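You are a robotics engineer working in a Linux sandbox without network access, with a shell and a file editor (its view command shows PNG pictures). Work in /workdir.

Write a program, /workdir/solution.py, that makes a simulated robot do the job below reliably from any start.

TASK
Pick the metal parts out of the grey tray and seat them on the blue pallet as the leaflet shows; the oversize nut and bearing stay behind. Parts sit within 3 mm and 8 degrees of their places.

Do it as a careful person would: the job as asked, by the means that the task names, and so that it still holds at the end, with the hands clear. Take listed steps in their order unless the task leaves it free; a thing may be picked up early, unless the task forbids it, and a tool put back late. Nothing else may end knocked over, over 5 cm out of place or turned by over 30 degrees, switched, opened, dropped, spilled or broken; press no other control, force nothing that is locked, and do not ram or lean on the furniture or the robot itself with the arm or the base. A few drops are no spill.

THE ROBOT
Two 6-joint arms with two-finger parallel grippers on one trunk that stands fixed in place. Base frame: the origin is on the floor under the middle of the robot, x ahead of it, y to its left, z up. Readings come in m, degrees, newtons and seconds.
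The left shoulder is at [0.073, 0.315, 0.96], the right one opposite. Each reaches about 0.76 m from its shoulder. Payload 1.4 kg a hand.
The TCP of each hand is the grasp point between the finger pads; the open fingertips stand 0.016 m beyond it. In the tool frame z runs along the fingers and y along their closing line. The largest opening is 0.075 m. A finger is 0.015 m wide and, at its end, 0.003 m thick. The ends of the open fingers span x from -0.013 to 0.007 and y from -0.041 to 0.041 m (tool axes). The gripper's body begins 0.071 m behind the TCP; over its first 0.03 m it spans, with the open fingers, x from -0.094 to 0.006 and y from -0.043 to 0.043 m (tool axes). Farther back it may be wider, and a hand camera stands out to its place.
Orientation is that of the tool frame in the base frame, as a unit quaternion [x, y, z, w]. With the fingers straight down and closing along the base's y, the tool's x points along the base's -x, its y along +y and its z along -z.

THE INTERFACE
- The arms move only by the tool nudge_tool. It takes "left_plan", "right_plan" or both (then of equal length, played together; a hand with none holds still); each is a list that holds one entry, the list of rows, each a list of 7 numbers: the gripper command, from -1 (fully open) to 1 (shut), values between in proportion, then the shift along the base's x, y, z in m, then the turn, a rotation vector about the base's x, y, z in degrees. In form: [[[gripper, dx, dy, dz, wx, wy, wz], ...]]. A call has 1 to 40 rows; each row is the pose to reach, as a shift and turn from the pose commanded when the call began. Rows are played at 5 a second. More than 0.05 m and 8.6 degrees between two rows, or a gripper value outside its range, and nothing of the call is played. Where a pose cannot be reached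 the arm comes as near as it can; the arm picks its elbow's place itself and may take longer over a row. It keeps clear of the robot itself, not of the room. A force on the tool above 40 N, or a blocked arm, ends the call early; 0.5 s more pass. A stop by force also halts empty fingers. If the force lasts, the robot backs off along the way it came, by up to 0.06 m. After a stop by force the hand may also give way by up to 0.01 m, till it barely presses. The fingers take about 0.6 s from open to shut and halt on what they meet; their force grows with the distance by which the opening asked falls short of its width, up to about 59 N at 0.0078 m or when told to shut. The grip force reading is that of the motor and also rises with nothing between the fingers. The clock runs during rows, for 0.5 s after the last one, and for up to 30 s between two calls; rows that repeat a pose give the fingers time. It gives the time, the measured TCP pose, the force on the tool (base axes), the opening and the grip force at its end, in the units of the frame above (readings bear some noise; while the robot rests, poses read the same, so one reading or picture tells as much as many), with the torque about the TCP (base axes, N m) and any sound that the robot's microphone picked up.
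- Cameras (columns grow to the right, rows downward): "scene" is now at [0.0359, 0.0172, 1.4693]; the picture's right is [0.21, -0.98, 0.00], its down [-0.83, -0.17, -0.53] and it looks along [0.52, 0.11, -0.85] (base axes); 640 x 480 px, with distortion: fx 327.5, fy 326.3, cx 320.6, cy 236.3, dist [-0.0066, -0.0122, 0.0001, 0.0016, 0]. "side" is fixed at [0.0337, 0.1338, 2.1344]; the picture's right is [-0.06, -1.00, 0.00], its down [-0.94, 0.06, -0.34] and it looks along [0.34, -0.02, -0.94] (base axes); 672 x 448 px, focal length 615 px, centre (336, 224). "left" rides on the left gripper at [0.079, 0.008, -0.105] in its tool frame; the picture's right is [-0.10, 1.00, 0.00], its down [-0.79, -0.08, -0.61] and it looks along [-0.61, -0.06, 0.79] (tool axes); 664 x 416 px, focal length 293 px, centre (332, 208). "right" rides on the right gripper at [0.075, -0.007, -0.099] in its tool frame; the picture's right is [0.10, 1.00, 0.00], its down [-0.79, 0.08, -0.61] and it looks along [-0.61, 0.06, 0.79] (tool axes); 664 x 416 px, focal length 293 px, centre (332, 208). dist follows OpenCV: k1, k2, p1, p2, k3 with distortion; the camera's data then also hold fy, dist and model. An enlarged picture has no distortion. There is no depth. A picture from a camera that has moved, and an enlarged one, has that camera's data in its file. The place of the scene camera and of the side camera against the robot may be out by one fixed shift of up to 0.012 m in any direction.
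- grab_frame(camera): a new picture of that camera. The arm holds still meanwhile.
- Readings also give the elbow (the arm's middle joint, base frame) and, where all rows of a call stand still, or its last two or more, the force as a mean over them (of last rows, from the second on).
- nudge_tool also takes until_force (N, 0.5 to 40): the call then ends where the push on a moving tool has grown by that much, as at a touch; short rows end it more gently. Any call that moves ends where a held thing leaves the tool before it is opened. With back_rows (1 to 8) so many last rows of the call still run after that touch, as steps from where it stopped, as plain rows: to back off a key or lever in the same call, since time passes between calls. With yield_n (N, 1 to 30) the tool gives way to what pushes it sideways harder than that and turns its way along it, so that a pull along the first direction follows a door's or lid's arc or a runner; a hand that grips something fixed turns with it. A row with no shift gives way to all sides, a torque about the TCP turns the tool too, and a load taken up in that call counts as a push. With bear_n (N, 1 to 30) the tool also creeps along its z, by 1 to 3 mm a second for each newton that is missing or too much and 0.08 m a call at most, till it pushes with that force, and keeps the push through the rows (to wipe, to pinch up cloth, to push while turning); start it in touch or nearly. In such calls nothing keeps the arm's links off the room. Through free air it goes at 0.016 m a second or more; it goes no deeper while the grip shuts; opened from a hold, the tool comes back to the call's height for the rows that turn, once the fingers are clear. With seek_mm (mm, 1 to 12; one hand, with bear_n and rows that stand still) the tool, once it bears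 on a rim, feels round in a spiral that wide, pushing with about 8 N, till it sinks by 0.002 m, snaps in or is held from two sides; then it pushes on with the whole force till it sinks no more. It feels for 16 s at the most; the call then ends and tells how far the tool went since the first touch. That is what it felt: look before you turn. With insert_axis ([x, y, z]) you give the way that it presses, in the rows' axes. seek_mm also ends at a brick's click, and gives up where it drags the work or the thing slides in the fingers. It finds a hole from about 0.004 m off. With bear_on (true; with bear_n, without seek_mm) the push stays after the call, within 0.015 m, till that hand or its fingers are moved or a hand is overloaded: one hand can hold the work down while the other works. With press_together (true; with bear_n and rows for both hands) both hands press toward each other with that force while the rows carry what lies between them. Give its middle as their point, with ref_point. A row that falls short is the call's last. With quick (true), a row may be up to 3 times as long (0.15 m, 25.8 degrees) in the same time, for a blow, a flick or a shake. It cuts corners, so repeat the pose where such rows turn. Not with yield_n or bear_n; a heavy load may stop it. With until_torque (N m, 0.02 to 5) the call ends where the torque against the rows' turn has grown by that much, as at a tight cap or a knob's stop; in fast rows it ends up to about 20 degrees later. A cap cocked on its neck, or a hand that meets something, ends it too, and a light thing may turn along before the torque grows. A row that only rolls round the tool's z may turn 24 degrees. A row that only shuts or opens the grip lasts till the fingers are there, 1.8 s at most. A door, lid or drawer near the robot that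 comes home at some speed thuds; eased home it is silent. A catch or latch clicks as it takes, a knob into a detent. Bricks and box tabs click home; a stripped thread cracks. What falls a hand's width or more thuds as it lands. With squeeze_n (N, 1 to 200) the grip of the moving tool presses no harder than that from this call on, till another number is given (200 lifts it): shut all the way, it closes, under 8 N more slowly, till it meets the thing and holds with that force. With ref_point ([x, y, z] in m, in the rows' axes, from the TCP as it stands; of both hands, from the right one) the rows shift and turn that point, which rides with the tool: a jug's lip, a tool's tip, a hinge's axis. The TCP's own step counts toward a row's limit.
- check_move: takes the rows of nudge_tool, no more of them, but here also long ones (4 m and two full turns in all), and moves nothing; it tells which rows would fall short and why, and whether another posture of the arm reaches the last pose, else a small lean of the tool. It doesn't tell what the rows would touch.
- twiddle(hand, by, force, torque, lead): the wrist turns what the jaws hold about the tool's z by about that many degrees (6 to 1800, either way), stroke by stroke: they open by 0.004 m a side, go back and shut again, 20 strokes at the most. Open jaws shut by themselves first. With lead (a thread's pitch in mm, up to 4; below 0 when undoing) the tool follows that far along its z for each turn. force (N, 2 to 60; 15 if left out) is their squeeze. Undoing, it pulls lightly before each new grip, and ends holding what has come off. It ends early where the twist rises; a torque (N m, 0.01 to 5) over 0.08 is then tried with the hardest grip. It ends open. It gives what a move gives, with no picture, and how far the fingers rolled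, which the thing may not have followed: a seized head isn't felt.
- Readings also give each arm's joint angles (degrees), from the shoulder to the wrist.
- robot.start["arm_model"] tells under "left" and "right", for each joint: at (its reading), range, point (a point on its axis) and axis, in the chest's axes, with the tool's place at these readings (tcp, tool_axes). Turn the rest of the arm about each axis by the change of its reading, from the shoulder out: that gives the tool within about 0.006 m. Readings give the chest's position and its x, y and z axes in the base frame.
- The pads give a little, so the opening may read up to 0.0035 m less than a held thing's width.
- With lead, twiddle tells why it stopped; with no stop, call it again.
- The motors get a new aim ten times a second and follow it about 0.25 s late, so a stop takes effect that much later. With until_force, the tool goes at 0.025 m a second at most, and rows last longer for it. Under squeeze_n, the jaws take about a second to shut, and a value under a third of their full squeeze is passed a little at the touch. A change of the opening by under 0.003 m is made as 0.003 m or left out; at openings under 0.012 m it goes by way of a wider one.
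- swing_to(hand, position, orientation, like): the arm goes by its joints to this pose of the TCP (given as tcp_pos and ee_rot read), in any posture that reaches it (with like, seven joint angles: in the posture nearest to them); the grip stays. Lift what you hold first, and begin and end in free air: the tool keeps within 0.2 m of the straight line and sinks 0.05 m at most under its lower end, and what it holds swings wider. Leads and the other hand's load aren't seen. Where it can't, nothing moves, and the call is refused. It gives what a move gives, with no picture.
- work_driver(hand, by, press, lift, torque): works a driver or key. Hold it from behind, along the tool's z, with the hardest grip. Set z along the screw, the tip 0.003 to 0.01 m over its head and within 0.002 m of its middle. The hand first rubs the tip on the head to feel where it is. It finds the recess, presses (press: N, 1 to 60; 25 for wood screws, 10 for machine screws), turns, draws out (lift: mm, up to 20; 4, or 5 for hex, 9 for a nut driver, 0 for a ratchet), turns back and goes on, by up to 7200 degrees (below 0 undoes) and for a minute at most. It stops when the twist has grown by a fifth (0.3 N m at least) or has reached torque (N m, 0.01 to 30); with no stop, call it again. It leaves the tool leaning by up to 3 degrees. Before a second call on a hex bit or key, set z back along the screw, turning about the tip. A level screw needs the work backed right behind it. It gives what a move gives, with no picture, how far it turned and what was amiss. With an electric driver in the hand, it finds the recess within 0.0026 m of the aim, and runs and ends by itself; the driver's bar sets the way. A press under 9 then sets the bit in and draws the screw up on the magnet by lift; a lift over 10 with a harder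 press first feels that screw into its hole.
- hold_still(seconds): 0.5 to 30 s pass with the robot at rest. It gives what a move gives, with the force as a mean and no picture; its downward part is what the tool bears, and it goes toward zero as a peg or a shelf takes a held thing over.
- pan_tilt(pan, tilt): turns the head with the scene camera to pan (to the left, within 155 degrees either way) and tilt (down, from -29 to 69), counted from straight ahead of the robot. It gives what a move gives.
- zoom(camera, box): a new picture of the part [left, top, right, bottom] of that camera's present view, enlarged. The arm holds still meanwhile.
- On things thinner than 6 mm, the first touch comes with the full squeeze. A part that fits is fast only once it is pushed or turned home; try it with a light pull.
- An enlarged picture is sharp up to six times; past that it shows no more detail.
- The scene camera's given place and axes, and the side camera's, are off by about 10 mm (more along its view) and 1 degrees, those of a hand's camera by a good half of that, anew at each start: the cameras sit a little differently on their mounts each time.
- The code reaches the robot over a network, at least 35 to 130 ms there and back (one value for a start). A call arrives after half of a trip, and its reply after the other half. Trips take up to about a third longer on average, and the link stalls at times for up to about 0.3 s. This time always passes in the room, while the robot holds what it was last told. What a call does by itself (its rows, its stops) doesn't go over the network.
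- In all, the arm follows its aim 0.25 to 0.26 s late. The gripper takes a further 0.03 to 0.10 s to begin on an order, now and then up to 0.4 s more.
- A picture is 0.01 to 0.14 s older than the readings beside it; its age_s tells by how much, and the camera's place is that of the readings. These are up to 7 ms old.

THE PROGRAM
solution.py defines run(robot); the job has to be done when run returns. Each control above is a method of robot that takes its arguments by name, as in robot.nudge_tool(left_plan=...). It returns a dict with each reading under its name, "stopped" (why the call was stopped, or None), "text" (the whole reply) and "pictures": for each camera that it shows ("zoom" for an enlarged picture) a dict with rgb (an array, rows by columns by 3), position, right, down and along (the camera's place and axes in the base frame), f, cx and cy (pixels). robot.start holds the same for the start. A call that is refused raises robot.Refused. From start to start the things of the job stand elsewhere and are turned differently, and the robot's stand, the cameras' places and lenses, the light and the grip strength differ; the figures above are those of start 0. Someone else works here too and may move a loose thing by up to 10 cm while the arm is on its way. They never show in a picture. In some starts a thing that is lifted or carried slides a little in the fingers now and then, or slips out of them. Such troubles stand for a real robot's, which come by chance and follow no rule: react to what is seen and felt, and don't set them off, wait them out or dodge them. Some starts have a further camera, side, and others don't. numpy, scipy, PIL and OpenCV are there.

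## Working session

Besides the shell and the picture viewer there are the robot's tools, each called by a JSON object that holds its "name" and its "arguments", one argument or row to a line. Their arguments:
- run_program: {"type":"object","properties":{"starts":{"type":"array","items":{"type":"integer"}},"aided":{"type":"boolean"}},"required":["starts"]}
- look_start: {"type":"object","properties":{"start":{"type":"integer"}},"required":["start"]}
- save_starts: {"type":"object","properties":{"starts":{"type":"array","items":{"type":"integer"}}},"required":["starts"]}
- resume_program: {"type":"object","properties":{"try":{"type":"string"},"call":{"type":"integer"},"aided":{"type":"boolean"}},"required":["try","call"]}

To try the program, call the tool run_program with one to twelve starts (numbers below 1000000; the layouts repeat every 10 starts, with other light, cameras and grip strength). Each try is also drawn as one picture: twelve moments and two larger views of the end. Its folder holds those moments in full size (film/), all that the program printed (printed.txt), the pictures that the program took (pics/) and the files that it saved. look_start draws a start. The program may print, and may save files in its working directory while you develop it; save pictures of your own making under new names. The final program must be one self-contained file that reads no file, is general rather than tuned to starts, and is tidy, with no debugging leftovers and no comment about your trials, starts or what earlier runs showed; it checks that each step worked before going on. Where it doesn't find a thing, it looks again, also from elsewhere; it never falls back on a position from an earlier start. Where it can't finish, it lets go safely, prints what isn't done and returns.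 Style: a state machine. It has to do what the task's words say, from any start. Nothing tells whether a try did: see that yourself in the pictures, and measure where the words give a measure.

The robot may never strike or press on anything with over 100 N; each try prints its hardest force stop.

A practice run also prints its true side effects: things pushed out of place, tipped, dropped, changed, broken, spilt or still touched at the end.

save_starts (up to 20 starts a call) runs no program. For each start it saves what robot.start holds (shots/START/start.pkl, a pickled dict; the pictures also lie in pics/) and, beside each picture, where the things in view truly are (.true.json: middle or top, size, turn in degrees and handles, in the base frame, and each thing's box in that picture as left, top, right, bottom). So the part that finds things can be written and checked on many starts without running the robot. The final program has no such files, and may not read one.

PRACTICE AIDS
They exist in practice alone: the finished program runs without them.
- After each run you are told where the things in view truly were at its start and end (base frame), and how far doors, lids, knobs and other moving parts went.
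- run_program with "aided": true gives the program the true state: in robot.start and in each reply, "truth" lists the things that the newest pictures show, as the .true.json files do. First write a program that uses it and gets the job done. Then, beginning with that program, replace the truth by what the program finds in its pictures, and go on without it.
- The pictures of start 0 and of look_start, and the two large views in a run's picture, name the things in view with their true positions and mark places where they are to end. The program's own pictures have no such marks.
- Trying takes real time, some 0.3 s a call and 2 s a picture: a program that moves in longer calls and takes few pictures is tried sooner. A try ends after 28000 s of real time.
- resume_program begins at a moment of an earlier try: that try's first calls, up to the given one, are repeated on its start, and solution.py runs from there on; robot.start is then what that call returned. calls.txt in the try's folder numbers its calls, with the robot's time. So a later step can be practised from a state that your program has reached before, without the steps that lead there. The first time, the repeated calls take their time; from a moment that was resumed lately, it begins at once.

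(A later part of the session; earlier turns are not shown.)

```bash
cd /workdir/dev && cat plan.py
```

```text
# ---------------------------------------------------------------- room for the hands

SAG = 18 * MM


def hand_points(arm, opening):
    """Points on the fingers, the gripper's body and the camera, in the tool's frame."""
    points = []
    for z in np.array([16, 10, 3, -5, -13, -21, -30, -40, -54]) * MM:
        xs = np.linspace(finger_back(z), 0.007, int((0.007 - finger_back(z)) / 0.011) + 2)
        points.append(grid(xs, np.outer([-1, 1], opening / 2 + np.array([0, finger_thickness(z)])).ravel(), [z]))
    body = grid(np.linspace(-0.094, 0.006, 8), np.linspace(-0.052, 0.052, 8), [-0.065])
    wall = body[(np.abs(body[:, 0] + 0.044) > 0.049) | (np.abs(body[:, 1]) > 0.051)]
    lens = arm.mount[:3, 3]
    points += [body, *(wall - back * Z for back in (0.03, 0.065, 0.11)),
               apply(arm.mount, grid(*[[-0.014, 0, 0.014]] * 2, [0.002, -0.026])),
               np.linspace(lens, [0, lens[1], -0.12], 6)[1:]]
    return np.vstack(points)


class Relief:
    """The heights of all that stands on the table, widened by several margins."""

    CELL, CORNER, SHAPE = 2 * MM, np.array([0.0, -0.8]), (450, 800)
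    MARGINS = np.array([2, 4, 6, 10, 14, 24, 44]) * MM

    def __init__(self, scene, without=()):
        table, pallet, tray, whole = scene.table.height, scene.pallet, scene.tray, scene.head.whole
        self.places = grid(*(np.arange(count) for count in self.SHAPE)).reshape(*self.SHAPE, 2) * self.CELL + self.CORNER
        pixels = whole.pixels(np.dstack([self.places, np.full(self.SHAPE, table)])).astype(np.float32)
        self.bare, tall, top = (cv2.remap(mask.astype(np.uint8), pixels, None, cv2.INTER_NEAREST)
                                for mask in (scene.bare, scene.tall, whole.silhouette(scene.outline)))
        self.inland = cv2.distanceTransform(top, cv2.DIST_L2, 3) * self.CELL
        self.heights = (table + 0.3 * tall).astype(np.float32)
        self.paint(tray.outline(Tray.OUTER), tray.frame[2, 3])
        self.paint(tray.outline(Tray.FOAM), scene.foam.height, 1)
        self.paint(apply(pallet.frame, pallet.box), scene.deck.height)
        for seat in pallet.seats:
            if seat.pin and seat not in without:
                self.paint(apply(pallet.frame, seat.middle + circle(seat.pin[0], 12)[0]), scene.deck.height + seat.pin[1])
        for middle, radius in scene.lumps:
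            self.paint(middle + circle(radius, 12)[0], middle[2] + 0.02)
        for part in scene.parts + pallet.seated():
            if part not in without:
                for piece in sorted(apply(part.frame, np.array(part.kind.shape.pieces)), key=lambda p: p[:, 2].max()):
                    self.paint(piece, piece[:, 2].max())
        self.widened = np.dstack([cv2.dilate(self.heights, disc(margin / self.CELL)) for margin in self.MARGINS])

    def paint(self, points, height, bare=0):
        outline = cv2.convexHull(np.round((points[:, :2] - self.CORNER)[:, ::-1] / self.CELL * 8).astype(np.int32))
        cv2.fillConvexPoly(self.heights, outline, float(height), cv2.LINE_8, 3)
        cv2.fillConvexPoly(self.bare, outline, bare, cv2.LINE_8, 3)

    def cells(self, places):
        cells = np.clip((places[..., :2] - self.CORNER) / self.CELL + 0.5, 0, np.array(self.SHAPE) - 1).astype(int)
        return cells[..., 0], cells[..., 1]

    def clearance(self, tools, points, landing=False):
        """The margin that points of the tool keep in each pose; when landing, the fingertips need it only sideways."""
        places = apply(tools.astype(np.float32), points)
        above = np.clip((0.01 - points[:, 2:]) / 0.03, 0 if landing else 1, 1) * self.MARGINS
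        clear = (self.widened[self.cells(places)] + above.astype(np.float32) < places[..., 2:]).all(-2)
        return np.r_[0, self.MARGINS][clear.sum(-1)]


def perch(arm, q, height):
    """Readings that raise the tool from these to a height: nearly straight up if the arm can, else by its shoulder."""
    tool = arm.tool(q)
    inward = unit((shoulder(arm.hand) - tool[:3, 3]) * [1, 1, 0])
    tools = pose(shift=np.outer([0, 0.01, 0.02, 0.035, 0.05], inward)) @ raised(tool, max(0, height - tool[2, 3]))
    leaning_back = q - np.outer(np.arange(60) * DEG, [0, 1, 0, 0, 0, 0])
    lifted = leaning_back[np.argmax(arm.tool(leaning_back)[:, 2, 3] >= height)]
    return next((straight for straight in arm.solve(tools) if not np.isnan(straight[0])), lifted)


def route(arm, relief, goal, points, wanted):
    """The stops of the lowest way to these readings that keeps the tool's points clear, and the share of room it lacks."""
    lowest, routes = arm.tool(np.array([arm.q, goal]))[:, 2, 3].min(), []
    for rise in (0, 0.02, 0.04, 0.06, 0.085, 0.11, 0.14, 0.18, 0.24):
        stops = [arm.q, *(perch(arm, end, lowest + rise) for end in (arm.q, goal)), goal]
        way = np.concatenate([np.linspace(a, b, int(np.abs(b - a).max() / 0.03) + 2) for a, b in zip(stops, stops[1:])])
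        tools = arm.tool(way)
        places = apply(tools, points[[0, -1]])
        away = np.minimum(length((places - places[0])[..., :2]).max(1), length((places - places[-1])[..., :2]).max(1))
        need = np.minimum(wanted, 0.5 * away)
        room = relief.clearance(raised(tools, -np.minimum(SAG, 0.3 * away)), points)
        lack = np.maximum(1 - (room + 1e-4) / (need + 1e-4), 0.6 * cramped(arm.hand, way, -0.015) * (away > 0.02)).max()
        routes.append((rise + 100 * lack ** 2, [b for a, b in zip(stops, stops[1:]) if np.abs(b - a).max() > 0.3 * DEG], lack))
    return min(routes, key=lambda entry: entry[0])[1:]


def viewpoints(arm, relief, place, count):
    """Readings from which the hand's camera sees a place: first from high above it, then as unlike as can be."""
    dice = np.random.default_rng(0)
    heading = math.atan2(*(place - shoulder(arm.hand))[1::-1])
    yaw, pitch, roll, far, across, below = dice.uniform([-1.9, -0.3, -0.5, 0.2, -0.35, -0.5], [1.9, 0.3, 0.5, 0.4, 0.35, -0.1],
                                                        (1500, 6)).T
    turn = about(Z, heading) @ about(-Y, pitch + 0.2) @ about(X, roll) @ about(Z, yaw) @ DOWN @ arm.mount[:3, :3]
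    sight = (turn @ unit(np.c_[across, below, 1 + 0 * far])[..., None])[..., 0]
    tools = pose(turn, place - far[:, None] * sight) @ inv(arm.mount)
    qs = arm.solve(tools, 0.08)
    fine = ~np.isnan(qs[:, 0]) & (sight[:, 2] < -0.6) & (tools[:, 2, 3] < place[2] + 0.25)
    fine &= (qs[:, 0] > -0.7) & (tools[:, 1, 3] * SIDE[arm.hand] < 0.2)
    fine[fine] = relief.clearance(raised(tools[fine], -0.03), hand_points(arm, FULL_OPENING)) > 0.04
    qs, steepness = qs[fine], -sight[fine, 2] + tools[fine, 2, 3]
    chosen = [np.argmin(np.abs(qs[:, 5]) + np.abs(qs[:, 4] - math.pi / 2) - 8 * steepness)] if len(qs) else []
    while 0 < len(chosen) < count:
        chosen.append(length((qs[:, None] - qs[chosen]) * [1.5, 1.5, 1.5, 1, 1, 0.5]).min(1).argmax())
    return list(qs[chosen])


# ---------------------------------------------------------------- choosing grips and places

PAD = np.array([-0.0005, 0.0, 0.011])
GAP, LIFT = 6 * MM, 0.026
RELAY, DEAD_END = 3.0, 40.0


class Grip:
    """The tool's pose in a part's frame, the width between the pads, and a cost for being less sure than the best.

    A rough grip only serves to lay the part down in a better way.
    """

    def __init__(self, frame, width, cost=0.0, rough=False, gap=GAP):
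        self.frame, self.width, self.cost, self.rough = frame, width, cost, rough
        self.opening = min(width + 2 * gap, FULL_OPENING)

    def holds(self, opening):
        return (0.45 * self.width if self.rough else self.width - 4 * MM) < opening < self.width + 2.5 * MM


def grips(kind, gap=GAP):
    """The ways to take a part: the pads on its axis, the tool pitched about their closing line."""
    pitches = [0, 12, 22, 32] + ([40, 45, 50, 55, 65, 78, 90, 102, 115, 128] if kind.name == "screw" else [])
    ends = np.array([[0.007, 0, TIP[2]], [finger_back(TIP[2]), 0, TIP[2]]]) - PAD
    for rank_, (turn, width, tip_height) in enumerate(kind.holds):
        for pitch in sorted({side * value for value in pitches for side in (-1, 1)}):
            axes = tool_turn(0, pitch * DEG)
            tips, side = ends @ axes.T, np.sign(pitch)
            back = max(0, (side * tips[:, 0]).max() + 2 * MM - width * MM / 2) if abs(pitch) > 35 else 0
            pad = np.array([-side * back, 0, tip_height * MM - tips[:, 2].min()])
            yield Grip(pose(rot(turn * DEG * Z)) @ pose(axes, pad - axes @ PAD), width * MM,
                       3.0 * rank_ + 2.0 * (-48 < pitch < -35) + 6.0 * (gap < GAP), gap=gap)


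def rough_grips(part):
    """The ways to take a part just as it lies: over its middle, closing along one of its axes."""
    hull = apply(part.frame, part.kind.shape.hull)
    pad = np.r_[part.middle[:2], max(part.middle[2], hull[:, 2].min() + 9 * MM)]
    for rank_, line in enumerate(part.frame[:3, :3].T):
        if abs(line[2]) < 0.2:
            for turn, pitch, gap in itertools.product((-90, 90), (0, -17, 17, -33, 33, -46, 46), (GAP, GAP / 2)):
                axes = tool_turn(math.atan2(line[1], line[0]) + turn * DEG, pitch * DEG)
                yield Grip(inv(part.frame) @ pose(axes, pad - axes @ PAD), np.ptp(hull @ axes[:, 1]),
                           bool(rank_) + 8.0 * (gap < GAP), True, gap)


class Move:
    """An arm's pose for taking a part or for putting it down, with the part's pose and the cost of all that follows."""

    def __init__(self, cost=math.inf, arm=None, grip=None, frame=None, seat=None):
        self.cost, self.arm, self.grip, self.frame, self.seat = cost, arm, grip, frame, seat


class Planner:
    """Finds the easiest way to bring one part to its seat: at once, or by way of bare places.

    With dice it varies its choices. With away_from, another part, it only lays the part aside, well away from that one.
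    """

    def __init__(self, arms, scene, part, seat, dice=None, away_from=None):
        self.arms, self.scene, self.part, self.seat, self.dice, self.away_from = arms, scene, part, seat, dice, away_from
        self.relief = Relief(scene, (part, seat))
        self.grips = list(grips(part.kind))

    def efforts(self, arm, grip, frames):
        """For each pose of the part, the least effort of holding it there, and the look-alike pose that it takes."""
        turns = self.part.kind.turns
        rises = (frames[:, 2, :3] @ (turns @ grip.frame)[:, :3, :3]).transpose(1, 0, 2)
        index = np.nonzero((rises[..., 2] < -0.5) & (np.abs(rises[..., 1]) < 0.13))
        tools = frames[index[0]] @ (turns @ grip.frame)[index[1]]
        q = np.stack([arm.solve(tools, 0.04), arm.solve(raised(tools, LIFT), 0.015)])
        fine = ~np.isnan(q).any((0, 2))
        index, q, tools = tuple(column[fine] for column in index), q[1, fine], tools[fine]
        room = self.relief.clearance(tools, hand_points(arm, grip.opening), landing=True)
        strain = ((q[:, 4] - math.pi / 2) / 1.2) ** 2 + (q[:, 5] / 2.4) ** 4 + 3 * np.maximum(0.8 - q[:, 2], 0)
        costs = np.full(rises.shape[:2], math.inf)
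        costs[index] = (np.where(room > 0, np.interp(room / MM, [2, 4, 6, 10, 14], [10, 3, 1.2, 0.3, 0]), math.inf)
                        + strain + 6 * (1 + tools[:, 2, 2]))
        if self.dice:
            costs += self.dice.uniform(0, 1.5) + self.dice.uniform(0, 1.0, costs.shape)
        return costs.min(1), frames @ turns[costs.argmin(1)]

    def seating(self, arm, grip):
        costs, frames = self.efforts(arm, grip, raised(self.scene.pallet.frame @ self.seat.frame, [2 * MM]))
        return Move(costs[0], arm, grip, raised(frames[0], -2 * MM), self.seat)

    def bare_poses(self, tip):
        """Poses of the part at this tip on the bare places that the arms reach, and costs for being near the table's edge."""
        kind, relief = self.part.kind, self.relief
        free = cv2.erode(relief.bare, disc(0.02 / relief.CELL)).astype(bool) & (relief.widened[..., 4] < relief.heights + MM)
        places = np.dstack([relief.places, relief.heights])[::12, ::12][free[::12, ::12]]
        reaches = np.array([length(places[:, :2] - shoulder(arm.hand)[:2]) for arm in self.arms])
        places = places[(reaches.min(0) < 0.55) & (reaches.max(0) < 0.8)]
        if self.away_from:
            places = places[length(places - self.away_from.middle) > 0.1]
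        yaws = np.arange(0, 360, 20) if tip else np.arange(0, 360 / (kind.sides or 24), 15)
        frames = kind.resting(tip, yaws * DEG, places[:, None]).reshape(-1, 4, 4)
        frames = frames[free[relief.cells(apply(frames, kind.shape.hull[::3]))].all(1)]
        return frames, np.interp(relief.inland[relief.cells(apply(frames, kind.middle))], [0.03, 0.09], [3, 0])

    def spots(self):
        """Poses of the part on bare places, and the cost of bringing it from each to its seat."""
        frames, risks = self.bare_poses(self.part.kind.rests[0])
        holds = list(itertools.product(self.arms, self.grips))
        efforts = np.array([self.efforts(arm, grip, frames)[0] + grip.cost for arm, grip in holds])
        held = np.array([self.seating(arm, grip).cost for arm, grip in holds])
        for _ in range(3):
            lying = (efforts + held[:, None]).min(0) + RELAY + risks
            held = np.minimum(held, (efforts + lying).min(1, initial=math.inf))
        return frames, np.minimum(lying, DEAD_END)

    def righting(self, arm, grip):
        """Where to let go of a roughly held part: as near to its usual rest as can be, so that it settles that way."""
        for tip in np.array([0, 15, 30, 40, 50, 90, 105, 120, 135, 180]) * DEG:
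            frames, risks = self.bare_poses(self.part.kind.rests[0] + tip)
            costs, frames = self.efforts(arm, grip, frames)
            costs = costs + 2 * risks + 2 * RELAY * (frames[:, 2, 3] < self.scene.foam.height - 0.01) + 5 * tip
            if costs.min(initial=math.inf) < math.inf:
                return Move(costs.min(), arm, grip, frames[costs.argmin()])
        return Move()

    def placing(self, arm, grip, to_seat=True):
        """Where the part goes next when this arm holds it so."""
        if grip.rough:
            return self.righting(arm, grip)
        direct = self.seating(arm, grip) if to_seat and not self.away_from else Move()
        if direct.cost < RELAY + 1 or not len(self.spots[0]):
            return direct
        frames, onward = self.spots
        costs, frames = self.efforts(arm, grip, frames)
        best = (costs + onward).argmin()
        return min(direct, Move(costs[best] + onward[best], arm, grip, frames[best]), key=lambda move: move.cost)

    def taking(self, rough=False):
        """Which arm takes the part, and how; if rough, by the makeshift grips."""
        moves, ways = [], [*rough_grips(self.part), *grips(self.part.kind, GAP / 2)] if rough else self.grips
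        for arm, grip in itertools.product(self.arms, ways):
            costs, frames = self.efforts(arm, grip, self.part.frame[None])
            moves.append(Move(costs[0] + grip.cost, arm, grip, frames[0]))
        best = Move()
        for move in sorted(moves, key=lambda move: move.cost):
            if move.cost < best.cost:
                move.cost += self.placing(move.arm, move.grip).cost
                best = min(best, move, key=lambda move: move.cost)
        return best
```

```bash
cd /workdir/dev && cat arm.py
```

```text
# ---------------------------------------------------------------- the arms

TIP = np.array([0.005, 0.0, 0.016])
FULL_OPENING = 0.075
PARK = np.array([-52, 2, 92, 80, 90, 0]) * DEG
FRICTION = np.array([0.28, 0.74, 0.48, 0.42, 0.36, 0.3]) * DEG
PLAY = np.array([0.05, 0.1, 0.1, 0.1, 0.1, 0.1]) * DEG
ERROR_SPREAD = np.repeat([0.04, 0.02, 0.025, 0.02, 0.012], [6, 4, 3, 2, 3])


def finger_back(z):
    """The tool's x of a finger's slanted edge at the tool's z."""
    return np.interp(z, [-0.054, -0.04, -0.019, 0.016], [-0.094, -0.054, -0.03, -0.005])


def finger_thickness(z):
    return np.interp(z, [-0.049, -0.011, 0.016], [0.022, 0.007, 0.003])


def loads(q):
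    """Stand-ins for gravity's torque on the joints."""
    _, lean, elbow, bend, roll, _ = np.moveaxis(q, -1, 0)
    upper, fore, pitch = np.sin(lean), np.sin(lean + elbow - FORE_SKEW), lean + elbow + bend - math.pi
    hand, none = -np.sin(pitch) * np.sin(roll), 0 * lean
    return np.stack([none, upper + 0.8 * fore + 0.25 * hand - 1.3, fore + 0.3 * hand - 0.95, hand,
                     np.cos(roll) * np.cos(pitch), none], -1)


def eased(count):
    part = np.arange(1, count + 1) / count
    return part * part * (3 - 2 * part) if count > 3 else part


def enlarged(link, camera, lens, points, most):
    """A picture of that camera, enlarged round these points as far as they allow; lens is a whole view of it."""
    if points is not None:
        pixels = np.clip(lens.pixels(points), 0, lens.size)
        half = lens.size / 2 * max(1 / most, (np.ptp(pixels, axis=0) / lens.size).max())
        if half[0] < 0.45 * lens.size[0]:
            middle = np.clip((pixels.min(0) + pixels.max(0)) / 2, half, lens.size - half)
            box = np.r_[middle - half, middle + half].round(1).tolist()
            return View(link.call("zoom", camera=camera, box=box)["pictures"]["zoom"])
    return View(link.call("grab_frame", camera=camera)["pictures"][camera])


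class Arm:
    """One arm: its readings, what is known of their errors, its camera and its motion."""

    def __init__(self, link, hand):
        self.link, self.hand = link, hand
        self.read(link.robot.start)
        self.command, self.way, self.grip = self.q, np.zeros(6), -1.0
        self.unsure = self.stopped = False
        self.lens = View(link.robot.start["pictures"][hand])
        self.mount = inv(forward(hand, self.q)) @ self.lens.frame
        self.sightings, self.offset = [], np.zeros(3)
        self.adopt(np.zeros(len(ERROR_SPREAD)))

    def read(self, reply):
        q = np.radians(np.delete(reply[self.hand + "_joint angles"], 2))
        places = forward(self.hand, q + np.r_[np.zeros((1, 6)), 1e-5 * np.eye(6)])[:, :3, 3]
        slope, miss = (places[1:] - places[0]).T / 1e-5, reply[self.hand + "_tcp_pos"] - places[0]
        self.q = q + slope.T @ np.linalg.solve(slope @ slope.T + 0.02 * np.eye(3), miss)
        self.opening = reply[self.hand + "_gripper_width"]

    def adopt(self, errors):
        """Takes on these errors: the joints' offsets and sag, the base's shift and tilt, and the hand's twist."""
        self.errors, foot = errors, shoulder(self.hand)
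        self.base = pose(rot([*errors[13:15], 0]), foot + errors[10:13]) @ pose(shift=-foot)
        self.twist = pose(rot(errors[15:]), TIP) @ pose(shift=-TIP)

    def drift(self, q):
        return self.errors[:6] + np.r_[0, self.errors[6:10], 0] * loads(q)

    def tool(self, q=None):
        """Where the tool truly is at these readings."""
        q = self.q if q is None else q
        return self.base @ forward(self.hand, q + self.drift(q)) @ self.twist

    def solve(self, tools, margin=0.03):
        """The readings at which the tool truly has these poses; not a number where it cannot."""
        bent = inverse(self.hand, inv(self.base) @ tools @ inv(self.twist))
        q = bent - self.drift(bent - self.drift(bent))
        fine = within_range(q, margin) & within_range(inverse(self.hand, pose(shift=-self.offset) @ tools), margin)
        return np.where((fine & ~cramped(self.hand, q, 0.4 * margin))[..., None], q, np.nan)

    def learn(self, known, view, fit):
        """Refits the arm's errors to all its sightings of known things; gives how far off this one still seems."""
        noise = 4 * fit.covariance + hinged(inv(fit.frame) @ self.tool(), [0.7 * MM] * 3 + [0.003] * 3)
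        self.sightings.append((self.q, self.mount @ inv(view.frame) @ fit.frame, known,
                               np.linalg.inv(np.linalg.cholesky(noise))))
        qs, seen, knowns, weights = (np.array(column) for column in zip(*self.sightings))

        def misses(errors):
            self.adopt(errors)
            steps = step_between(self.tool(qs) @ seen, knowns)
            return np.r_[(weights @ steps[..., None]).ravel(), errors / ERROR_SPREAD]

        self.adopt(least_squares(misses, self.errors, x_scale=0.01, loss="soft_l1", f_scale=3).x)
        self.offset = (self.tool(qs) - forward(self.hand, qs))[:, :3, 3].mean(0)
        return self.tool() @ seen[-1] @ inv(known)

    def look(self, points=None, most=6.0):
        """A picture of the hand's camera: all of it, or enlarged round these points."""
        tool, opening = self.tool(), self.opening
        self.lens.frame = tool @ self.mount
        view = enlarged(self.link, self.hand, self.lens, points, most)
        view.frame, view.hides = self.lens.frame, lambda places: self.hides(apply(inv(tool), places), opening)
        return view

    def hides(self, points, opening):
        """Which points, given in the tool's frame, the fingers or the gripper's body hide from the camera."""
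        eye, half, margin = self.mount[:3, 3], opening / 2, 1.2 * MM
        run = points - eye

        def crossing(axis, level):
            part = (level - eye[axis]) / np.where(np.abs(run[..., axis]) < 1e-9, 1e-9, run[..., axis])
            return (part > 0) & (part < 1), np.moveaxis(eye + part[..., None] * run, -1, 0)

        met, (x, y, z) = crossing(0, 0.007)
        hidden = met & (z < TIP[2] + margin) & (np.abs(y) > half - margin) & (np.abs(y) < half + finger_thickness(z) + margin)
        hidden |= met & (z < -0.055)
        for side in (-1, 1):
            met, (x, y, z) = crossing(1, side * (half - 0.4 * MM))
            hidden |= met & (z < TIP[2] + margin) & (x < 0.007 + margin) & (x > finger_back(z) - margin)
        return hidden

    def send(self, commands):
        """Plays joint commands as rows of tool poses; tells whether all were played."""
        steps, last = [], self.command
        for q in commands:
            gap = step_between(forward(self.hand, last), forward(self.hand, q))
            count = int(max(length(gap[:3]) / 0.044, length(gap[3:]) / 0.135)) + 1
            steps += list(np.linspace(last, q, count + 1)[1:])
            last = q
        while steps:
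            origin, tools = forward(self.hand, self.command), forward(self.hand, np.array(steps[:40]))
            turns = np.degrees(rotvec(tools[:, :3, :3] @ origin[:3, :3].T))
            count = np.argmax(np.r_[length(turns) > 150, True])
            rows = np.c_[[self.grip] * len(tools), tools[:, :3, 3] - origin[:3, 3], turns][:count]
            reply = self.link.call("nudge_tool", **{self.hand + "_plan": [rows.tolist()]})
            self.stopped = bool(reply["stopped"])
            if self.stopped or "out of reach" in reply["text"]:
                self.command, self.way, self.unsure = self.q, np.zeros(6), True
                return False
            self.command, steps = steps[count - 1], steps[count:]
        return True

    def follow(self, path):
        """Moves through joint readings, leading each joint by its friction; tells whether it was not stopped."""
        commands, last = [], self.q
        for q in path:
            moving = np.abs(q - last) > PLAY
            self.way, last = np.where(moving, np.sign(q - last), self.way), np.where(moving, q, last)
            commands.append(q + self.way * FRICTION)
        return self.send(commands)

    def settle(self, q):
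        """Commands joint angles outright: rows are relative, so after one fell short the command is not known."""
        tool = forward(self.hand, q)
        try:
            reply = self.link.call("swing_to", hand=self.hand, position=tool[:3, 3].tolist(),
                                   orientation=Rotation.from_matrix(tool[:3, :3]).as_quat().tolist(),
                                   like=np.insert(np.degrees(q), 2, 0).tolist())
        except self.link.robot.Refused:
            return
        self.unsure = bool(reply["stopped"])
        self.command, self.way = self.q if self.unsure else q, np.zeros(6)

    def swing(self, *stops):
        """Moves by the joints through free air to each of these readings; tells whether it came near them all."""
        for stop in stops:
            gap = step_between(forward(self.hand, self.q), forward(self.hand, stop))
            rows = max(length(gap[:3]), length(gap[3:]) / 3.2, np.abs(stop - self.q).max() / 3.7) / 0.029
            self.follow(self.q + np.outer(eased(int(rows) + 2), stop - self.q))
            if self.stopped:
                return False
            if self.unsure or np.abs(stop - self.q).max() > 2.5 * DEG:
                if DEBUG: log('SETTLE', self.unsure, (stop - self.q) / DEG)
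                self.settle(stop)
            if np.abs(stop - self.q).max() > 3.5 * DEG:
                return False
        return True

    def glide(self, *tools, pace=0.012):
        """Moves the tool in straight lines through these poses; tells whether it could."""
        path, last = [], self.tool()
        for tool in tools:
            gap = step_between(last, tool)
            parts = eased(int(max(length(gap[:3]), length(gap[3:]) / 5) / pace) + 2)
            path.append(self.solve(moved(last, np.outer(parts, gap)), 0.0))
            last = tool
        path = np.concatenate(path)
        return not np.isnan(path[-1, 0]) and self.follow(path[~np.isnan(path[:, 0])])

    def alight(self, tool, rise, across, along):
        """Comes down on a pose from rise above it, anew while it misses by more than across or, in height, along.

        Gives the pose that it aimed at in the end, or None if something is in the way.
        """
        aim = tool
        for attempt in range(5):
            if not self.glide(raised(aim, 0.01 if attempt else rise), aim):
                return None
            if (self.tool() - aim)[2, 3] > 6 * MM:
                self.glide(aim)
            miss = (self.tool() - tool)[:3, 3]
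            if DEBUG: log('miss', miss * 1e3)
            if length(miss) > 9 * MM:
                return None
            if length(miss[:2]) < across and abs(miss[2]) < along:
                break
            aim = pose(shift=-0.45 * miss) @ aim
        return aim

    def aim_opening(self, opening):
        """Sets the opening that the next rows ask for."""
        self.grip = float(np.clip(1 - 2 * opening / FULL_OPENING, -1, 1))

    def aimed_opening(self):
        return (1 - self.grip) / 2 * FULL_OPENING

    def set_opening(self, opening):
        self.aim_opening(opening)
        return self.send([self.command] * 2)

    def find_fingertips(self):
        """Places the camera on the tool by the open fingertips: the tops of what darkens when the fingers open."""
        self.set_opening(0.01)
        shut = self.look(apply(self.tool(), TIP + corners([0.012, 0.05, 0.012])))
        self.set_opening(FULL_OPENING)
        opened = self.look(apply(self.tool(), TIP + corners([0.012, 0.05, 0.012])))
        before, after = (view.smooth(1.0).sum(-1) for view in (shut, opened))
        before = before * np.median(after[:40] / (before[:40] + 1e-4))
        dark = cv2.morphologyEx((after < 0.55 * before).astype(np.uint8), cv2.MORPH_OPEN, np.ones((3, 3), np.uint8))
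        count, labels, stats, _ = cv2.connectedComponentsWithStats(dark)
        if count < 3:
            return False
        pixels = []
        for label in 1 + np.argsort(-stats[1:, cv2.CC_STAT_AREA])[:2]:
            rows, columns = np.nonzero(labels == label)
            pixels.append([columns[rows <= rows.min() + opened.focal[0] / 130].mean(), rows.min() - 0.5])
        rays = unit(opened.rays(sorted(pixels))) @ self.mount[:3, :3].T
        tips = TIP + np.outer([-1, 1], Y) * (self.opening / 2 + 1.5 * MM)
        across = np.eye(3) - rays[:, :, None] * rays[:, None, :]
        place = np.linalg.solve(across.sum(0), (across @ tips[:, :, None]).sum(0))[:, 0]
        if length(across[0] @ (tips[0] - place)) > 1.5 * MM or length(place - self.mount[:3, 3]) > 0.035:
            return False
        self.mount = pose(self.mount[:3, :3], place)
        return True


class Head:
    """The scene camera; trim is the turn that levels it."""

    def __init__(self, link):
        self.link, self.trim = link, np.eye(4)
        self.whole, self.closeups = None, []

    def turn(self, pan, tilt):
        self.link.call("pan_tilt", pan=pan, tilt=tilt)
        self.whole = None

    def level(self, frame):
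        """Turns the picture of the room about the camera until that frame stands upright; gives the frame."""
        before = self.whole.frame
        self.whole.frame = turned(before, onto(frame[:3, 2], Z))
        self.trim = self.trim @ inv(before) @ self.whole.frame
        return self.whole.frame @ inv(before) @ frame

    def look(self, points=None, most=6.0):
        view = enlarged(self.link, "scene", self.whole, points, most)
        view.frame = view.frame @ self.trim
        if points is None:
            self.whole, self.closeups = view, []
        return view

    def closeup(self, centre, radius=0.045):
        """The sharpest picture round a point, taken anew unless one since the last whole picture shows it."""
        points = centre + corners([radius, radius, 0.01])
        for view in self.closeups:
            if view.holds(view.pixels(points)).all():
                return view
        self.closeups.append(self.look(points))
        return self.closeups[-1]


class Link:
    """The robot's calls, with the arms' readings kept up to date."""

    def __init__(self, robot):
        self.robot = robot
        self.arms = [Arm(self, hand) for hand in SIDE]
        self.head = Head(self)

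    def call(self, name, **arguments):
        reply = getattr(self.robot, name)(**arguments)
        if "left_tcp_pos" in reply:
            for arm in self.arms:
                arm.read(reply)
        return reply
```

```bash
cd /workdir/dev && cat shapes.py pallet.py
```

```text
# ---------------------------------------------------------------- the parts' shapes

MARCH = np.cumsum(np.linspace(0.3, 3.2, 34)) * MM


class Solid:
    """A part in its own frame: z is up when it is seated, the origin is the middle of its foot."""

    def unhidden(self, edges, eye):
        index = np.flatnonzero(edges.seen)
        points = edges.points[index]
        ray = points[:, None] + unit(eye - points)[:, None] * MARCH[:, None]
        edges.seen = edges.seen.copy()
        edges.seen[index] = ~self.contains(ray).any(1)
        return edges


class Turned(Solid):
    """A solid of revolution; profile is its section (radius, height in mm), counter-clockwise."""

    def __init__(self, profile, marks=(), plain=(), count=40):
        self.profile = np.array(profile, float) * MM
        self.marks, self.plain, self.count = marks, plain, count
        self.radius, self.height = self.profile.max(0)
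        rings = [circle(radius, 16)[0] + height * Z for radius, height in self.profile]
        self.hull, self.pieces = np.vstack(rings), [np.vstack(pair) for pair in zip(rings, rings[1:])]
        section = np.zeros((int(self.height * 1e4) + 3, int(self.radius * 1e4) + 3), np.uint8)
        cv2.fillPoly(section, [np.round(self.profile * 1e4).astype(np.int32) + [0, 1]], 1)
        self.section = cv2.erode(section, np.ones((3, 3), np.uint8)).astype(bool)

    def contains(self, points):
        rows = np.clip(points[..., 2] * 1e4 + 1.5, 0, self.section.shape[0] - 1).astype(int)
        columns = np.minimum(np.hypot(points[..., 0], points[..., 1]) * 1e4 + 0.5, self.section.shape[1] - 1)
        return self.section[rows, columns.astype(int)]

    def edges(self, eye):
        edges = Edges()
        runs = np.roll(self.profile, -1, 0) - self.profile
        _, out = circle(1, self.count)
        along = np.cross(Z, out)
        for i, (radius, height) in enumerate(self.profile):
            if radius > 0 and i not in self.plain:
                points = radius * out + height * Z
                faces = [facing(points, run[1] * out - run[0] * Z, eye) for run in (runs[i - 1], runs[i])]
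                widths = [face * np.linalg.norm(run) for face, run in zip(faces, (runs[i - 1], runs[i]))]
                outline = faces[0] * faces[1] < 0
                edges.add(points, along, out, ANY, (outline & (np.maximum(*faces) > 0.08))
                          | (np.minimum(*widths) > 0.35 * MM), np.where(outline, 1.0, 0.6))
            if abs(runs[i][0]) < 1e-7 and runs[i][1] > 4 * MM:
                points, side = flanks(eye, radius, height + MM, height + runs[i][1] - MM, int(runs[i][1] / MM / 1.5))
                edges.add(points, Z, side, ANY, math.hypot(eye[0], eye[1]) > 2 * radius)
        for radius, height, look in self.marks:
            edges.add((radius * out + height * Z) * MM, along, out, look, True, 1.5)
        return self.unhidden(edges.done(), eye)

    def gleam(self, eye, up):
        """For one that lies on its side: the points that mirror the room above, and points just outside its outline."""
        inner, outer = [], []
        _, out = circle(1, 36)
        for (radius, low), (other, high) in zip(self.profile, self.profile[1:]):
            if radius == other and high > low + 0.5 * MM:
                toward = unit(eye - (low + high) / 2 * Z)
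                shows = out[(out @ toward > 0.3) & (2 * (out @ toward) * (out @ up) - toward @ up > 0.25)]
                heights = np.linspace(low, high, int((high - low) / MM / 2) + 2)[:, None, None] * Z
                inner.append((radius * shows + heights).reshape(-1, 3))
                outer.append(flanks(eye, radius + 1.5 * MM, low, high, len(heights))[0])
        return np.vstack(inner), np.vstack(outer)


class Key(Solid):
    def __init__(self, *sizes):
        self.length, self.width, self.height, self.chamfer = np.array(sizes) * MM
        self.radius = self.length / 2
        self.hull = np.vstack([stadium(self.length, self.width, 6)[0] + z * Z for z in (0, self.height)])
        self.pieces = [self.hull]

    def contains(self, points):
        beyond = np.maximum(np.abs(points[..., 0]) - (self.length - self.width) / 2, 0)
        depth = self.width / 2 - np.hypot(beyond, points[..., 1])
        level = self.height / 2 - np.abs(points[..., 2] - self.height / 2)
        return (np.minimum(depth, level) > 1e-4) & (depth + level > self.chamfer + 1e-4)

    def edges(self, eye):
        edges = Edges()
        rim, out = stadium(self.length, self.width, 18)
        along, c = np.cross(Z, out), self.chamfer
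        for up, level in ((Z, self.height * Z), (-Z, 0 * Z)):
            flat, wall = facing(rim + level, up, eye), facing(rim + level, out, eye)
            edges.add(rim + level - c * out, along, out, ANY, flat > 0.08)
            edges.add(rim + level - c * up, along, out, ANY, (wall > 0.08) & (flat < 0.08))
        for end in (-1, 1):
            middle = end * X * (self.length - self.width) / 2
            points, side = flanks(eye - middle, self.width / 2, 2 * MM, self.height - 2 * MM, 6)
            edges.add(points + middle, Z, side, ANY, side[:, 0] * end > 0)
        return self.unhidden(edges.done(), eye)


class Nut(Solid):
    def __init__(self, flats, height, face, slope, mouth, bore):
        self.flats, self.height, self.face, self.mouth, self.bore = np.array([flats, height, face, mouth, bore]) * MM
        self.slope = slope
        self.radius = self.flats / math.sqrt(3)
        self.normals = circle(1, 6)[1]
        self.hull = np.vstack([hexagon(self.flats, 2, 0)[0] + z * Z for z in (0, self.height)])
        self.pieces = [self.hull]

    def contains(self, points):
        radius = np.hypot(points[..., 0], points[..., 1])
        level = self.height / 2 - np.abs(points[..., 2] - self.height / 2) - 1e-4
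        cut = np.maximum(np.maximum((radius - self.face) * self.slope, self.mouth - radius), 0)
        return ((points @ self.normals.T).max(-1) < self.flats / 2 - 1e-4) & (radius > self.bore) & (level > cut)

    def edges(self, eye):
        edges = Edges()
        rim, out = hexagon(self.flats, 9, 0.8 * MM)
        drop = np.maximum(np.linalg.norm(rim, axis=1, keepdims=True) - self.face, 0) * self.slope
        mouth, radial = circle(self.mouth, 32)
        for up, level in ((Z, self.height * Z), (-Z, 0 * Z)):
            edges.add(rim + level - drop * up, np.cross(Z, out), out, ANY)
            edges.add(mouth + level, np.cross(Z, radial), radial, ANY, (eye - level) @ up > 0, 0.6)
        for turn in np.arange(6) * math.pi / 3:
            side = rot(turn * Z) @ X
            points = side * self.radius + np.linspace(2.5 * MM, self.height - 2.5 * MM, 6)[:, None] * Z
            walls = [facing(points, rot(k * math.pi / 6 * Z) @ side, eye) for k in (-1, 1)]
            edges.add(points, Z, side, ANY, np.maximum(*walls) > 0.1, np.where(walls[0] * walls[1] < 0, 1.0, 0.4))
        return self.unhidden(edges.done(), eye)


def ring(bore, radius, height, inner, outer):
    """The section of a ring with these chamfers."""
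    return [(bore + inner, 0), (radius - outer, 0), (radius, outer), (radius, height - outer), (radius - outer, height),
            (bore + inner, height), (bore, height - inner), (bore, inner)]


class Kind:
    """A sort of part.

    count: how many of it the kit has. rests: the tips about its x (degrees) at which it lies still, the usual one first.
    sides: how many turns about its axis look alike (0 for a round part). hue: its green over its red, None for steel.
    holds: for each way to take it, the closing line's turn from its y (degrees), the width between the pads and the
    fingertips' height over its foot (mm).
    """

    def __init__(self, name, count, shape, rests, sides=0, hue=None, holds=()):
        self.name, self.count, self.shape, self.rests = name, count, shape, np.radians(rests)
        self.sides, self.hue, self.holds = sides, hue, holds
        self.leans = np.radians([abs(rest - 20) for rest in rests if rest in (0, 180) and holds and name != "screw"])
        self.middle = shape.height / 2 * Z
        self.turns = pose(about(Z, np.linspace(0, 2 * math.pi, sides or 24, endpoint=False)))

    def resting(self, tip, yaws, places):
        """Its poses when it touches the ground at this tip, its middle over these points of the ground."""
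        axes = about(X, tip)
        height = ((self.middle - self.shape.hull) @ axes[2]).max()
        return pose(about(Z, yaws) @ axes, places + height * Z) @ pose(shift=-self.middle)


KINDS = {kind.name: kind for kind in (
    Kind("screw", 2, Turned([(0, 0), (5, 0), (6, 1), (6, 45), (9, 45), (9, 56), (8, 57), (5.4, 57), (5.4, 51), (0, 51)],
                            plain=(3, 7, 8)), [86.2, 180], holds=[(0, 18, 44)]),
    Kind("bush", 2, Turned([(8.3, 0), (14.7, 0), (15, 0.3), (15, 2.8), (14.7, 3.1), (11, 3.1), (11, 24.8), (10.8, 25),
                            (8.2, 25), (8, 24.8), (8, 0.3)]), [0, 100.3, 180], hue=0.57, holds=[(0, 22, 9)]),
    Kind("collar", 2, Turned(ring(10, 16, 14, 0.8, 0.75)), [0, 90], hue=0.88, holds=[(0, 32, 4)]),
    Kind("pulley", 1, Turned([(5, 0), (19, 0), (19, 1), (17, 1), (17, 14), (19, 14), (19, 15), (11.2, 15), (11.2, 25.5),
                              (10.7, 26), (5.65, 26), (5, 25.35)], plain=(3, 4)), [0, 90, 127, 180], holds=[(0, 22, 17)]),
    Kind("bearing", 1, Turned(ring(10, 23.5, 14, 0.85, 1), marks=[(13.95, 14, BLUE_IN), (19.95, 14, BLUE_OUT)]), [0, 90],
         hue=0.36, holds=[(0, 47, 6.5)]),
    Kind("nut", 2, Nut(24, 13, 10.7, 0.5, 7.9, 7), [0, 90], 6, holds=[(0, 24, 6)]),
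    Kind("key", 2, Key(56, 20, 12, 0.6), [0, 90], 2, holds=[(0, 20, 5), (90, 56, 5)]),
    Kind("oversize nut", 1, Nut(32, 18, 14.8, 0.53, 10.9, 9.6), [0], 6),
    Kind("oversize bearing", 1, Turned(ring(15, 27.5, 13, 1, 1), marks=[(19, 13, BRIGHT_IN), (24, 13, DARK_IN)]), [0]))}


class Part:
    """A part with its pose.

    ground: what it lies loose on. sunk: how deep it stands in a pocket. propped: it leans or lies on something else.
    """

    def __init__(self, kind, frame, ground=None, sunk=0.0, propped=False):
        self.kind, self.frame, self.ground, self.sunk, self.propped = kind, frame, ground, sunk, propped
        self.handled = self.doubted = False

    @property
    def middle(self):
        return apply(self.frame, self.kind.middle)

    @property
    def up(self):
        return self.frame[2, :3]

    def edges(self, eye):
        """Its edges; its walls mirror the ground, so their outlines count for little."""
        edges = self.kind.shape.edges(eye)
        if self.sunk:
            edges.seen = edges.seen & (edges.points[:, 2] > self.sunk)
        if self.ground or self.sunk:
            heights = edges.points @ self.up
            faint = (heights < heights.min() + 1.6 * MM) | (np.abs(edges.along @ self.up) > 0.9)
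            edges.weight = edges.weight * np.where(faint, 0.3, 1.0)
        return edges

    def cover(self, view, margin=0.0):
        return np.any([view.silhouette(apply(self.frame, piece), margin) for piece in self.kind.shape.pieces], 0)

# ---------------------------------------------------------------- the pallet and the tray

class Seat:
    """A place on the pallet: a pin (radius, height) or a pocket (outline, depth), in the pallet's frame."""

    def __init__(self, kind, x, y, pin=None, pocket=None):
        self.kind, self.pin, self.pocket = KINDS[kind], pin, pocket
        self.middle = np.array([x, y, 0]) * MM
        self.frame = pose(shift=self.middle - (pocket[1] if pocket else 0) * Z)
        self.entry = pin[1] if pin else pocket[1]
        self.filled = False


def leaflet_seats():
    """The seats in the order of the leaflet's steps."""
    hole, ring = (circle(6.5 * MM, 20), 18 * MM), (circle(24 * MM, 48), 5 * MM)
    six, slot = (hexagon(25 * MM, 4, 2 * MM), 5 * MM), (rectangle(57 * MM, 21 * MM, (12, 5), 3 * MM), 4 * MM)
    return [Seat("screw", -96, 54, pocket=hole), Seat("screw", -40, 54, pocket=hole),
            Seat("bush", 30, 54, pin=(7.5 * MM, 16 * MM)), Seat("bush", 92, 54, pin=(7.5 * MM, 16 * MM)),
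            Seat("collar", -96, 0, pin=(9.5 * MM, 12 * MM)), Seat("collar", -40, 0, pin=(9.5 * MM, 12 * MM)),
            Seat("pulley", 26, 0, pin=(4.6 * MM, 18 * MM)), Seat("bearing", 92, 2, pocket=ring),
            Seat("nut", -98, -54, pocket=six), Seat("nut", -46, -54, pocket=six),
            Seat("key", 18, -54, pocket=slot), Seat("key", 88, -54, pocket=slot)]


class Pallet:
    """Origin in the middle of the top face, x along the long side, the label toward -y."""

    LENGTH, WIDTH, HEIGHT = 0.26, 0.172, 0.025

    def __init__(self):
        self.seats = leaflet_seats()
        self.frame = self.view = None
        self.box = corners([self.LENGTH / 2, self.WIDTH / 2, self.HEIGHT / 2]) - self.HEIGHT / 2 * Z

    def part_in(self, seat):
        return Part(seat.kind, self.frame @ seat.frame, sunk=-seat.frame[2, 3])

    def seated(self):
        return [self.part_in(seat) for seat in self.seats if seat.filled]

    def features(self):
        """Outlines, in the room, of all that belongs on the blue face: label, pins, holes and seated parts."""
        yield apply(self.frame, corners([55 * MM, 5.5 * MM, 0]) - 78 * MM * Y)
        for seat in self.seats:
            if seat.filled:
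                yield apply(self.frame @ seat.frame, seat.kind.shape.hull)
            elif seat.pin or seat.entry > 10 * MM:
                radius, height = seat.pin or (8 * MM, 0)
                yield apply(self.frame, seat.middle + np.vstack([circle(radius, 12)[0] + z * Z for z in (0, height)]))

    def posts(self):
        """What stands on the pallet, as upright cylinders: foot, radius, height."""
        for seat in self.seats:
            shape = seat.kind.shape
            if seat.filled and isinstance(shape, Key):
                for x in (-18, 0, 18):
                    yield seat.frame[:3, 3] + x * MM * X, shape.width / 2, shape.height
            elif seat.filled:
                yield seat.frame[:3, 3], shape.radius, shape.height
            elif seat.pin:
                yield (seat.middle, *seat.pin)

    def edges(self, eye):
        edges = Edges()
        rim, out = rectangle(self.LENGTH, self.WIDTH, (40, 26), 8 * MM)
        top = facing(rim, out + Z, eye)[:, None] < 0
        edges.add(rim - 0.9 * MM * np.where(top, out, Z), np.cross(Z, out), out, BLUE_IN, facing(rim, out, eye) < 0)
        rim, out = rectangle(110 * MM, 11 * MM, (20, 3), 2 * MM)
        edges.add(rim - 78 * MM * Y, np.cross(Z, out), out, BLUE_OUT)
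        for seat in self.seats:
            if not seat.filled:
                (self.pin_edges if seat.pin else self.pocket_edges)(edges, seat, eye)
        edges.done()
        for foot, radius, height in self.posts():
            own = np.linalg.norm(edges.points[:, :2] - foot[:2], axis=1) < radius + 0.1 * MM
            edges.seen = edges.seen & (own | ~behind_cylinder(edges.points, eye, foot, radius + MM, height + MM))
        return edges

    @staticmethod
    def pin_edges(edges, seat, eye):
        (radius, height), chamfer = seat.pin, 2 * MM
        rim, out = circle(radius, 24)
        rim, along = rim + seat.middle, np.cross(Z, out)
        wall, cone = facing(rim, out, eye), facing(rim + height * Z, out + Z, eye)
        edges.add(rim, along, out, BLUE_OUT, wall > 0.1)
        edges.add(rim + (height - chamfer) * Z, along, out, BLUE_OUT, (wall < 0) & (cone > 0.05))
        edges.add(rim + height * Z - chamfer * out, along, out, BLUE_OUT, cone < -0.05)
        points, side = flanks(eye - seat.middle, radius, 2 * MM, height - 3 * MM, 5)
        edges.add(points + seat.middle, Z, side, BLUE_OUT, np.linalg.norm((eye - seat.middle)[:2]) > 0.05)

    @staticmethod
    def pocket_edges(edges, seat, eye):
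        (rim, out), depth = seat.pocket
        rim, along, deep = rim + seat.middle, np.cross(Z, out), depth > 10 * MM
        wall = facing(rim, -out, eye) > 0.3
        edges.add(rim - 1.4 * MM * Z, along, out, DARK_IN, wall | (deep & (facing(rim, Z - out, eye) > 0.1)), 0.7)
        if not deep:
            edges.add(rim - depth * Z, along, out, BRIGHT_IN, wall, 0.5)


class Tray:
    """Origin in the middle of the rim's top, y along the long side."""

    OUTER, INNER, FOAM = (0.298, 0.398), (0.2701, 0.3681), (0.2633, 0.3621)
    HEIGHT, DEPTH = 0.117, 0.053

    def __init__(self):
        self.frame = self.view = None
        self.box = corners([*np.divide(self.OUTER, 2), self.HEIGHT / 2]) - self.HEIGHT / 2 * Z

    def edges(self, eye):
        edges = Edges()
        rim, out = rectangle(*self.OUTER, (30, 40), 15 * MM)
        edges.add(rim, np.cross(Z, out), out, ANY, facing(rim, out, eye) < 0)
        rim, out = rectangle(*self.INNER, (36, 48), 10 * MM)
        edges.add(rim, np.cross(Z, out), out, DARK_IN)
        rim, out = rectangle(6.9 * MM, 17.8 * MM, (2, 4), 2 * MM)
        for middle in corners([0.1426, 0.127, 0])[::2]:
            edges.add(rim + middle, np.cross(Z, out), out, ANY)
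        return edges.done()

    def hides(self, points, eye):
        """Which points of its frame the walls hide from eye: those whose line of sight crosses one below the rim."""
        crossings = points + (eye - points) * np.clip(points[:, 2:] / np.minimum(points[:, 2:] - eye[2], -1e-6), 0, 1)
        return np.not_equal(*(np.abs([points, crossings])[..., :2] < np.divide(self.INNER, 2) + MM).all(-1))

    def outline(self, sizes, depth=0.0, margin=0.0):
        return apply(self.frame, corners([sizes[0] / 2 + margin, sizes[1] / 2 + margin, 0]) - depth * Z)
```

```bash
cd /workdir/dev && cat t50.py; cat judge.py; cat lg.py; ls /workdir; ls /workdir/tries 2>/dev/null | tail -20
```

```text
# the current code on a recorded survey: python t50.py run call  (call: the survey's grab_frame, counted from 1)
exec(open('base.py').read())
np.set_printoptions(precision=3,suppress=True)
def scene_at(run,ns,quiet=False):
    r=Replay('/workdir/runs/'+run); st={}
    class L:
        def call(_,name,**k):
            i0=st['i']
            if name=='grab_frame': return r.reply(i0)
            c=[i for i in range(i0+1,len(r.log)) if r.log[i][0]=='zoom' and r.log[i][1]['camera']=='scene' and all(r.log[j][0] in('zoom','grab_frame') for j in range(i0,i))]
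            return r.reply(min(c,key=lambda i:np.abs(np.subtract(r.log[i][1]['box'],k['box'])).sum()))
    G=[i for i,l in enumerate(r.log) if l[0]=='grab_frame' and l[1]['camera']=='scene']
    sc=Scene(Head(L()))
    for n in [0]+ns:
        st['i']=next(i for i in G if i>=n); t=time.time(); ok=sc.survey([])
        print(run,st['i']+1,ok,'%.0fs'%(time.time()-t),'missing',[k.name for k in sc.missing()],'filled',sum(s.filled for s in sc.pallet.seats),[(p.kind.name,p.ground.name,p.middle,round(math.degrees(math.acos(p.up[2])))) for p in sc.parts if p.propped or p.ground is not sc.foam])
    return sc
DEBUG=True
def note(*a): pass
def log(*a): print('   ',*a)
if __name__=='__main__': scene_at(sys.argv[1],[int(x) for x in sys.argv[2].split(',')])
import pickle,sys,glob,numpy as np
SEATS=[('screw',-96,54,.7755),('screw',-40,54,.7755),('bush',30,54,.7775),('bush',92,54,.7775),('collar',-96,0,.772),('collar',-40,0,.772),('pulley',26,0,.778),('ball bearing',92,2,.767),('steel nut',-98,-54,.7665),('steel nut',-46,-54,.7665),('key',18,-54,.767),('key',88,-54,.767)]
for f in sorted(glob.glob('/workdir/runs/%s/rec.pkl'%sys.argv[1])):
    R=pickle.load(open(f,'rb')); T=[l[2]['truth'] for l in R['log'] if l[2].get('truth') and l[0]=='grab_frame' and l[1]['camera']=='scene']
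    if not T: continue
    first,last=T[0],T[-1]; P=[t for t in last if 'pallet' in t['name']]
    if not P: print(f,'no pallet'); continue
    P=P[0]; a=np.radians(P['yaw']+90+180); best=None
    for a in np.radians(P['yaw']+np.array([0,90,180,270])):
        Rm=np.array([[np.cos(a),-np.sin(a)],[np.sin(a),np.cos(a)]]); out=[]
        for n,x,y,z in SEATS:
            p=np.r_[P['centre'][:2]+Rm@[x/1e3,y/1e3],z]; c=[t for t in last if n in t['name']]
            t=min(c,key=lambda t:np.linalg.norm(t['centre']-p)) if c else None
            out.append((n,np.linalg.norm(t['centre']-p)*1e3 if t else 999,t['tilt'] if t else 0,(t['centre'][2]-z)*1e3 if t else 0))
        s=sum(min(o[1],30) for o in out)
        if best is None or s<best[0]: best=(s,out)
    bad=['%s %.0fmm z%+.0f t%d'%(o[0],o[1],o[3],o[2]) for o in best[1] if o[1]>2.6 or min(o[2],180-o[2] if o[0] in('collar','ball bearing','steel nut','key') else 999)>5]
    moved=['%s moved %.0f'%(t['name'],np.linalg.norm(np.subtract(t['centre'],u['centre']))*1e3) for t in first for u in last if t['name']==u['name'] and any(w in t['name'] for w in('pallet','tray','oversize','leaflet')) and np.linalg.norm(np.subtract(t['centre'],u['centre']))>.003]
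    print(f.split('/')[-2],'calls',len(R['log']),'OK' if not bad else 'BAD',bad,moved,open(f[:-7]+'printed.txt').read().strip().replace('\n',' ')[-130:])
# terse log: one line a move; only odd values are shown in full
import sys,re
import numpy as np
def vec(s):
    m=re.search(r'\[([^\]]*)\]',s); return np.array([float(x) for x in m.group(1).split()]) if m else None
def f(v): return '['+' '.join('%.0f'%x for x in v)+']'
for run in sys.argv[1].split(','):
  lo,hi=(int(sys.argv[2]),int(sys.argv[3])) if len(sys.argv)>2 else (0,10**6)
  out=[];print('==',run)
  for l in open('/workdir/runs/%s/log.txt'%run):
    n,_,t=l.strip().partition(' '); t=re.sub(' +',' ',t).strip()
    if not n.isdigit() or not lo<=int(n)<=hi: continue
    w=t.split()
    if re.search(r'[LR][0-9.]+ a-?\d+ t',t) or t.endswith('NONE'):
        out.append(('\n%s '%n if not re.match(r'[LR][0-9.]+ |NONE',t) else '> ')+re.sub(r' w\d+','',t).replace('j6=','j'))
    elif len(w)==1 and w[0] in('survey','choose','take','deliver','back_off','insert','set_down','line_up','prepare','approach'): pass
    elif w[0]=='miss':
        v=vec(t); out.append('m'+f(v) if np.linalg.norm(v)>5 else '.')
    elif w[0]=='take': out.append('T'+w[2][1:]+(f(vec(t)) if np.linalg.norm(vec(t))>5 else ''))
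    elif w[0]=='held': out.append('H'+w[2][1:]+(f(vec(t)) if abs(vec(t)).max()>3 else ''))
    elif w[0] in('pallet','tray'): out.append(w[0][0].upper()+w[1][1:]+(f(vec(t)) if abs(vec(t)).max()>5 else ''))
    elif w[0]=='grip': out.append('g'+w[1]+(f(vec(t)) if abs(vec(t)).max()>3 else ''))
    elif w[0] in('in','wiggled','down'): out.append(w[0][0]+'%.0f'%vec(t)[2])
    else: out.append('|'+t[:70]+'|')
  print(' '.join(out).replace('. .','..').replace('. .','..'))
__pycache__
dev
pics
runs
shots
solution.py
start0
```

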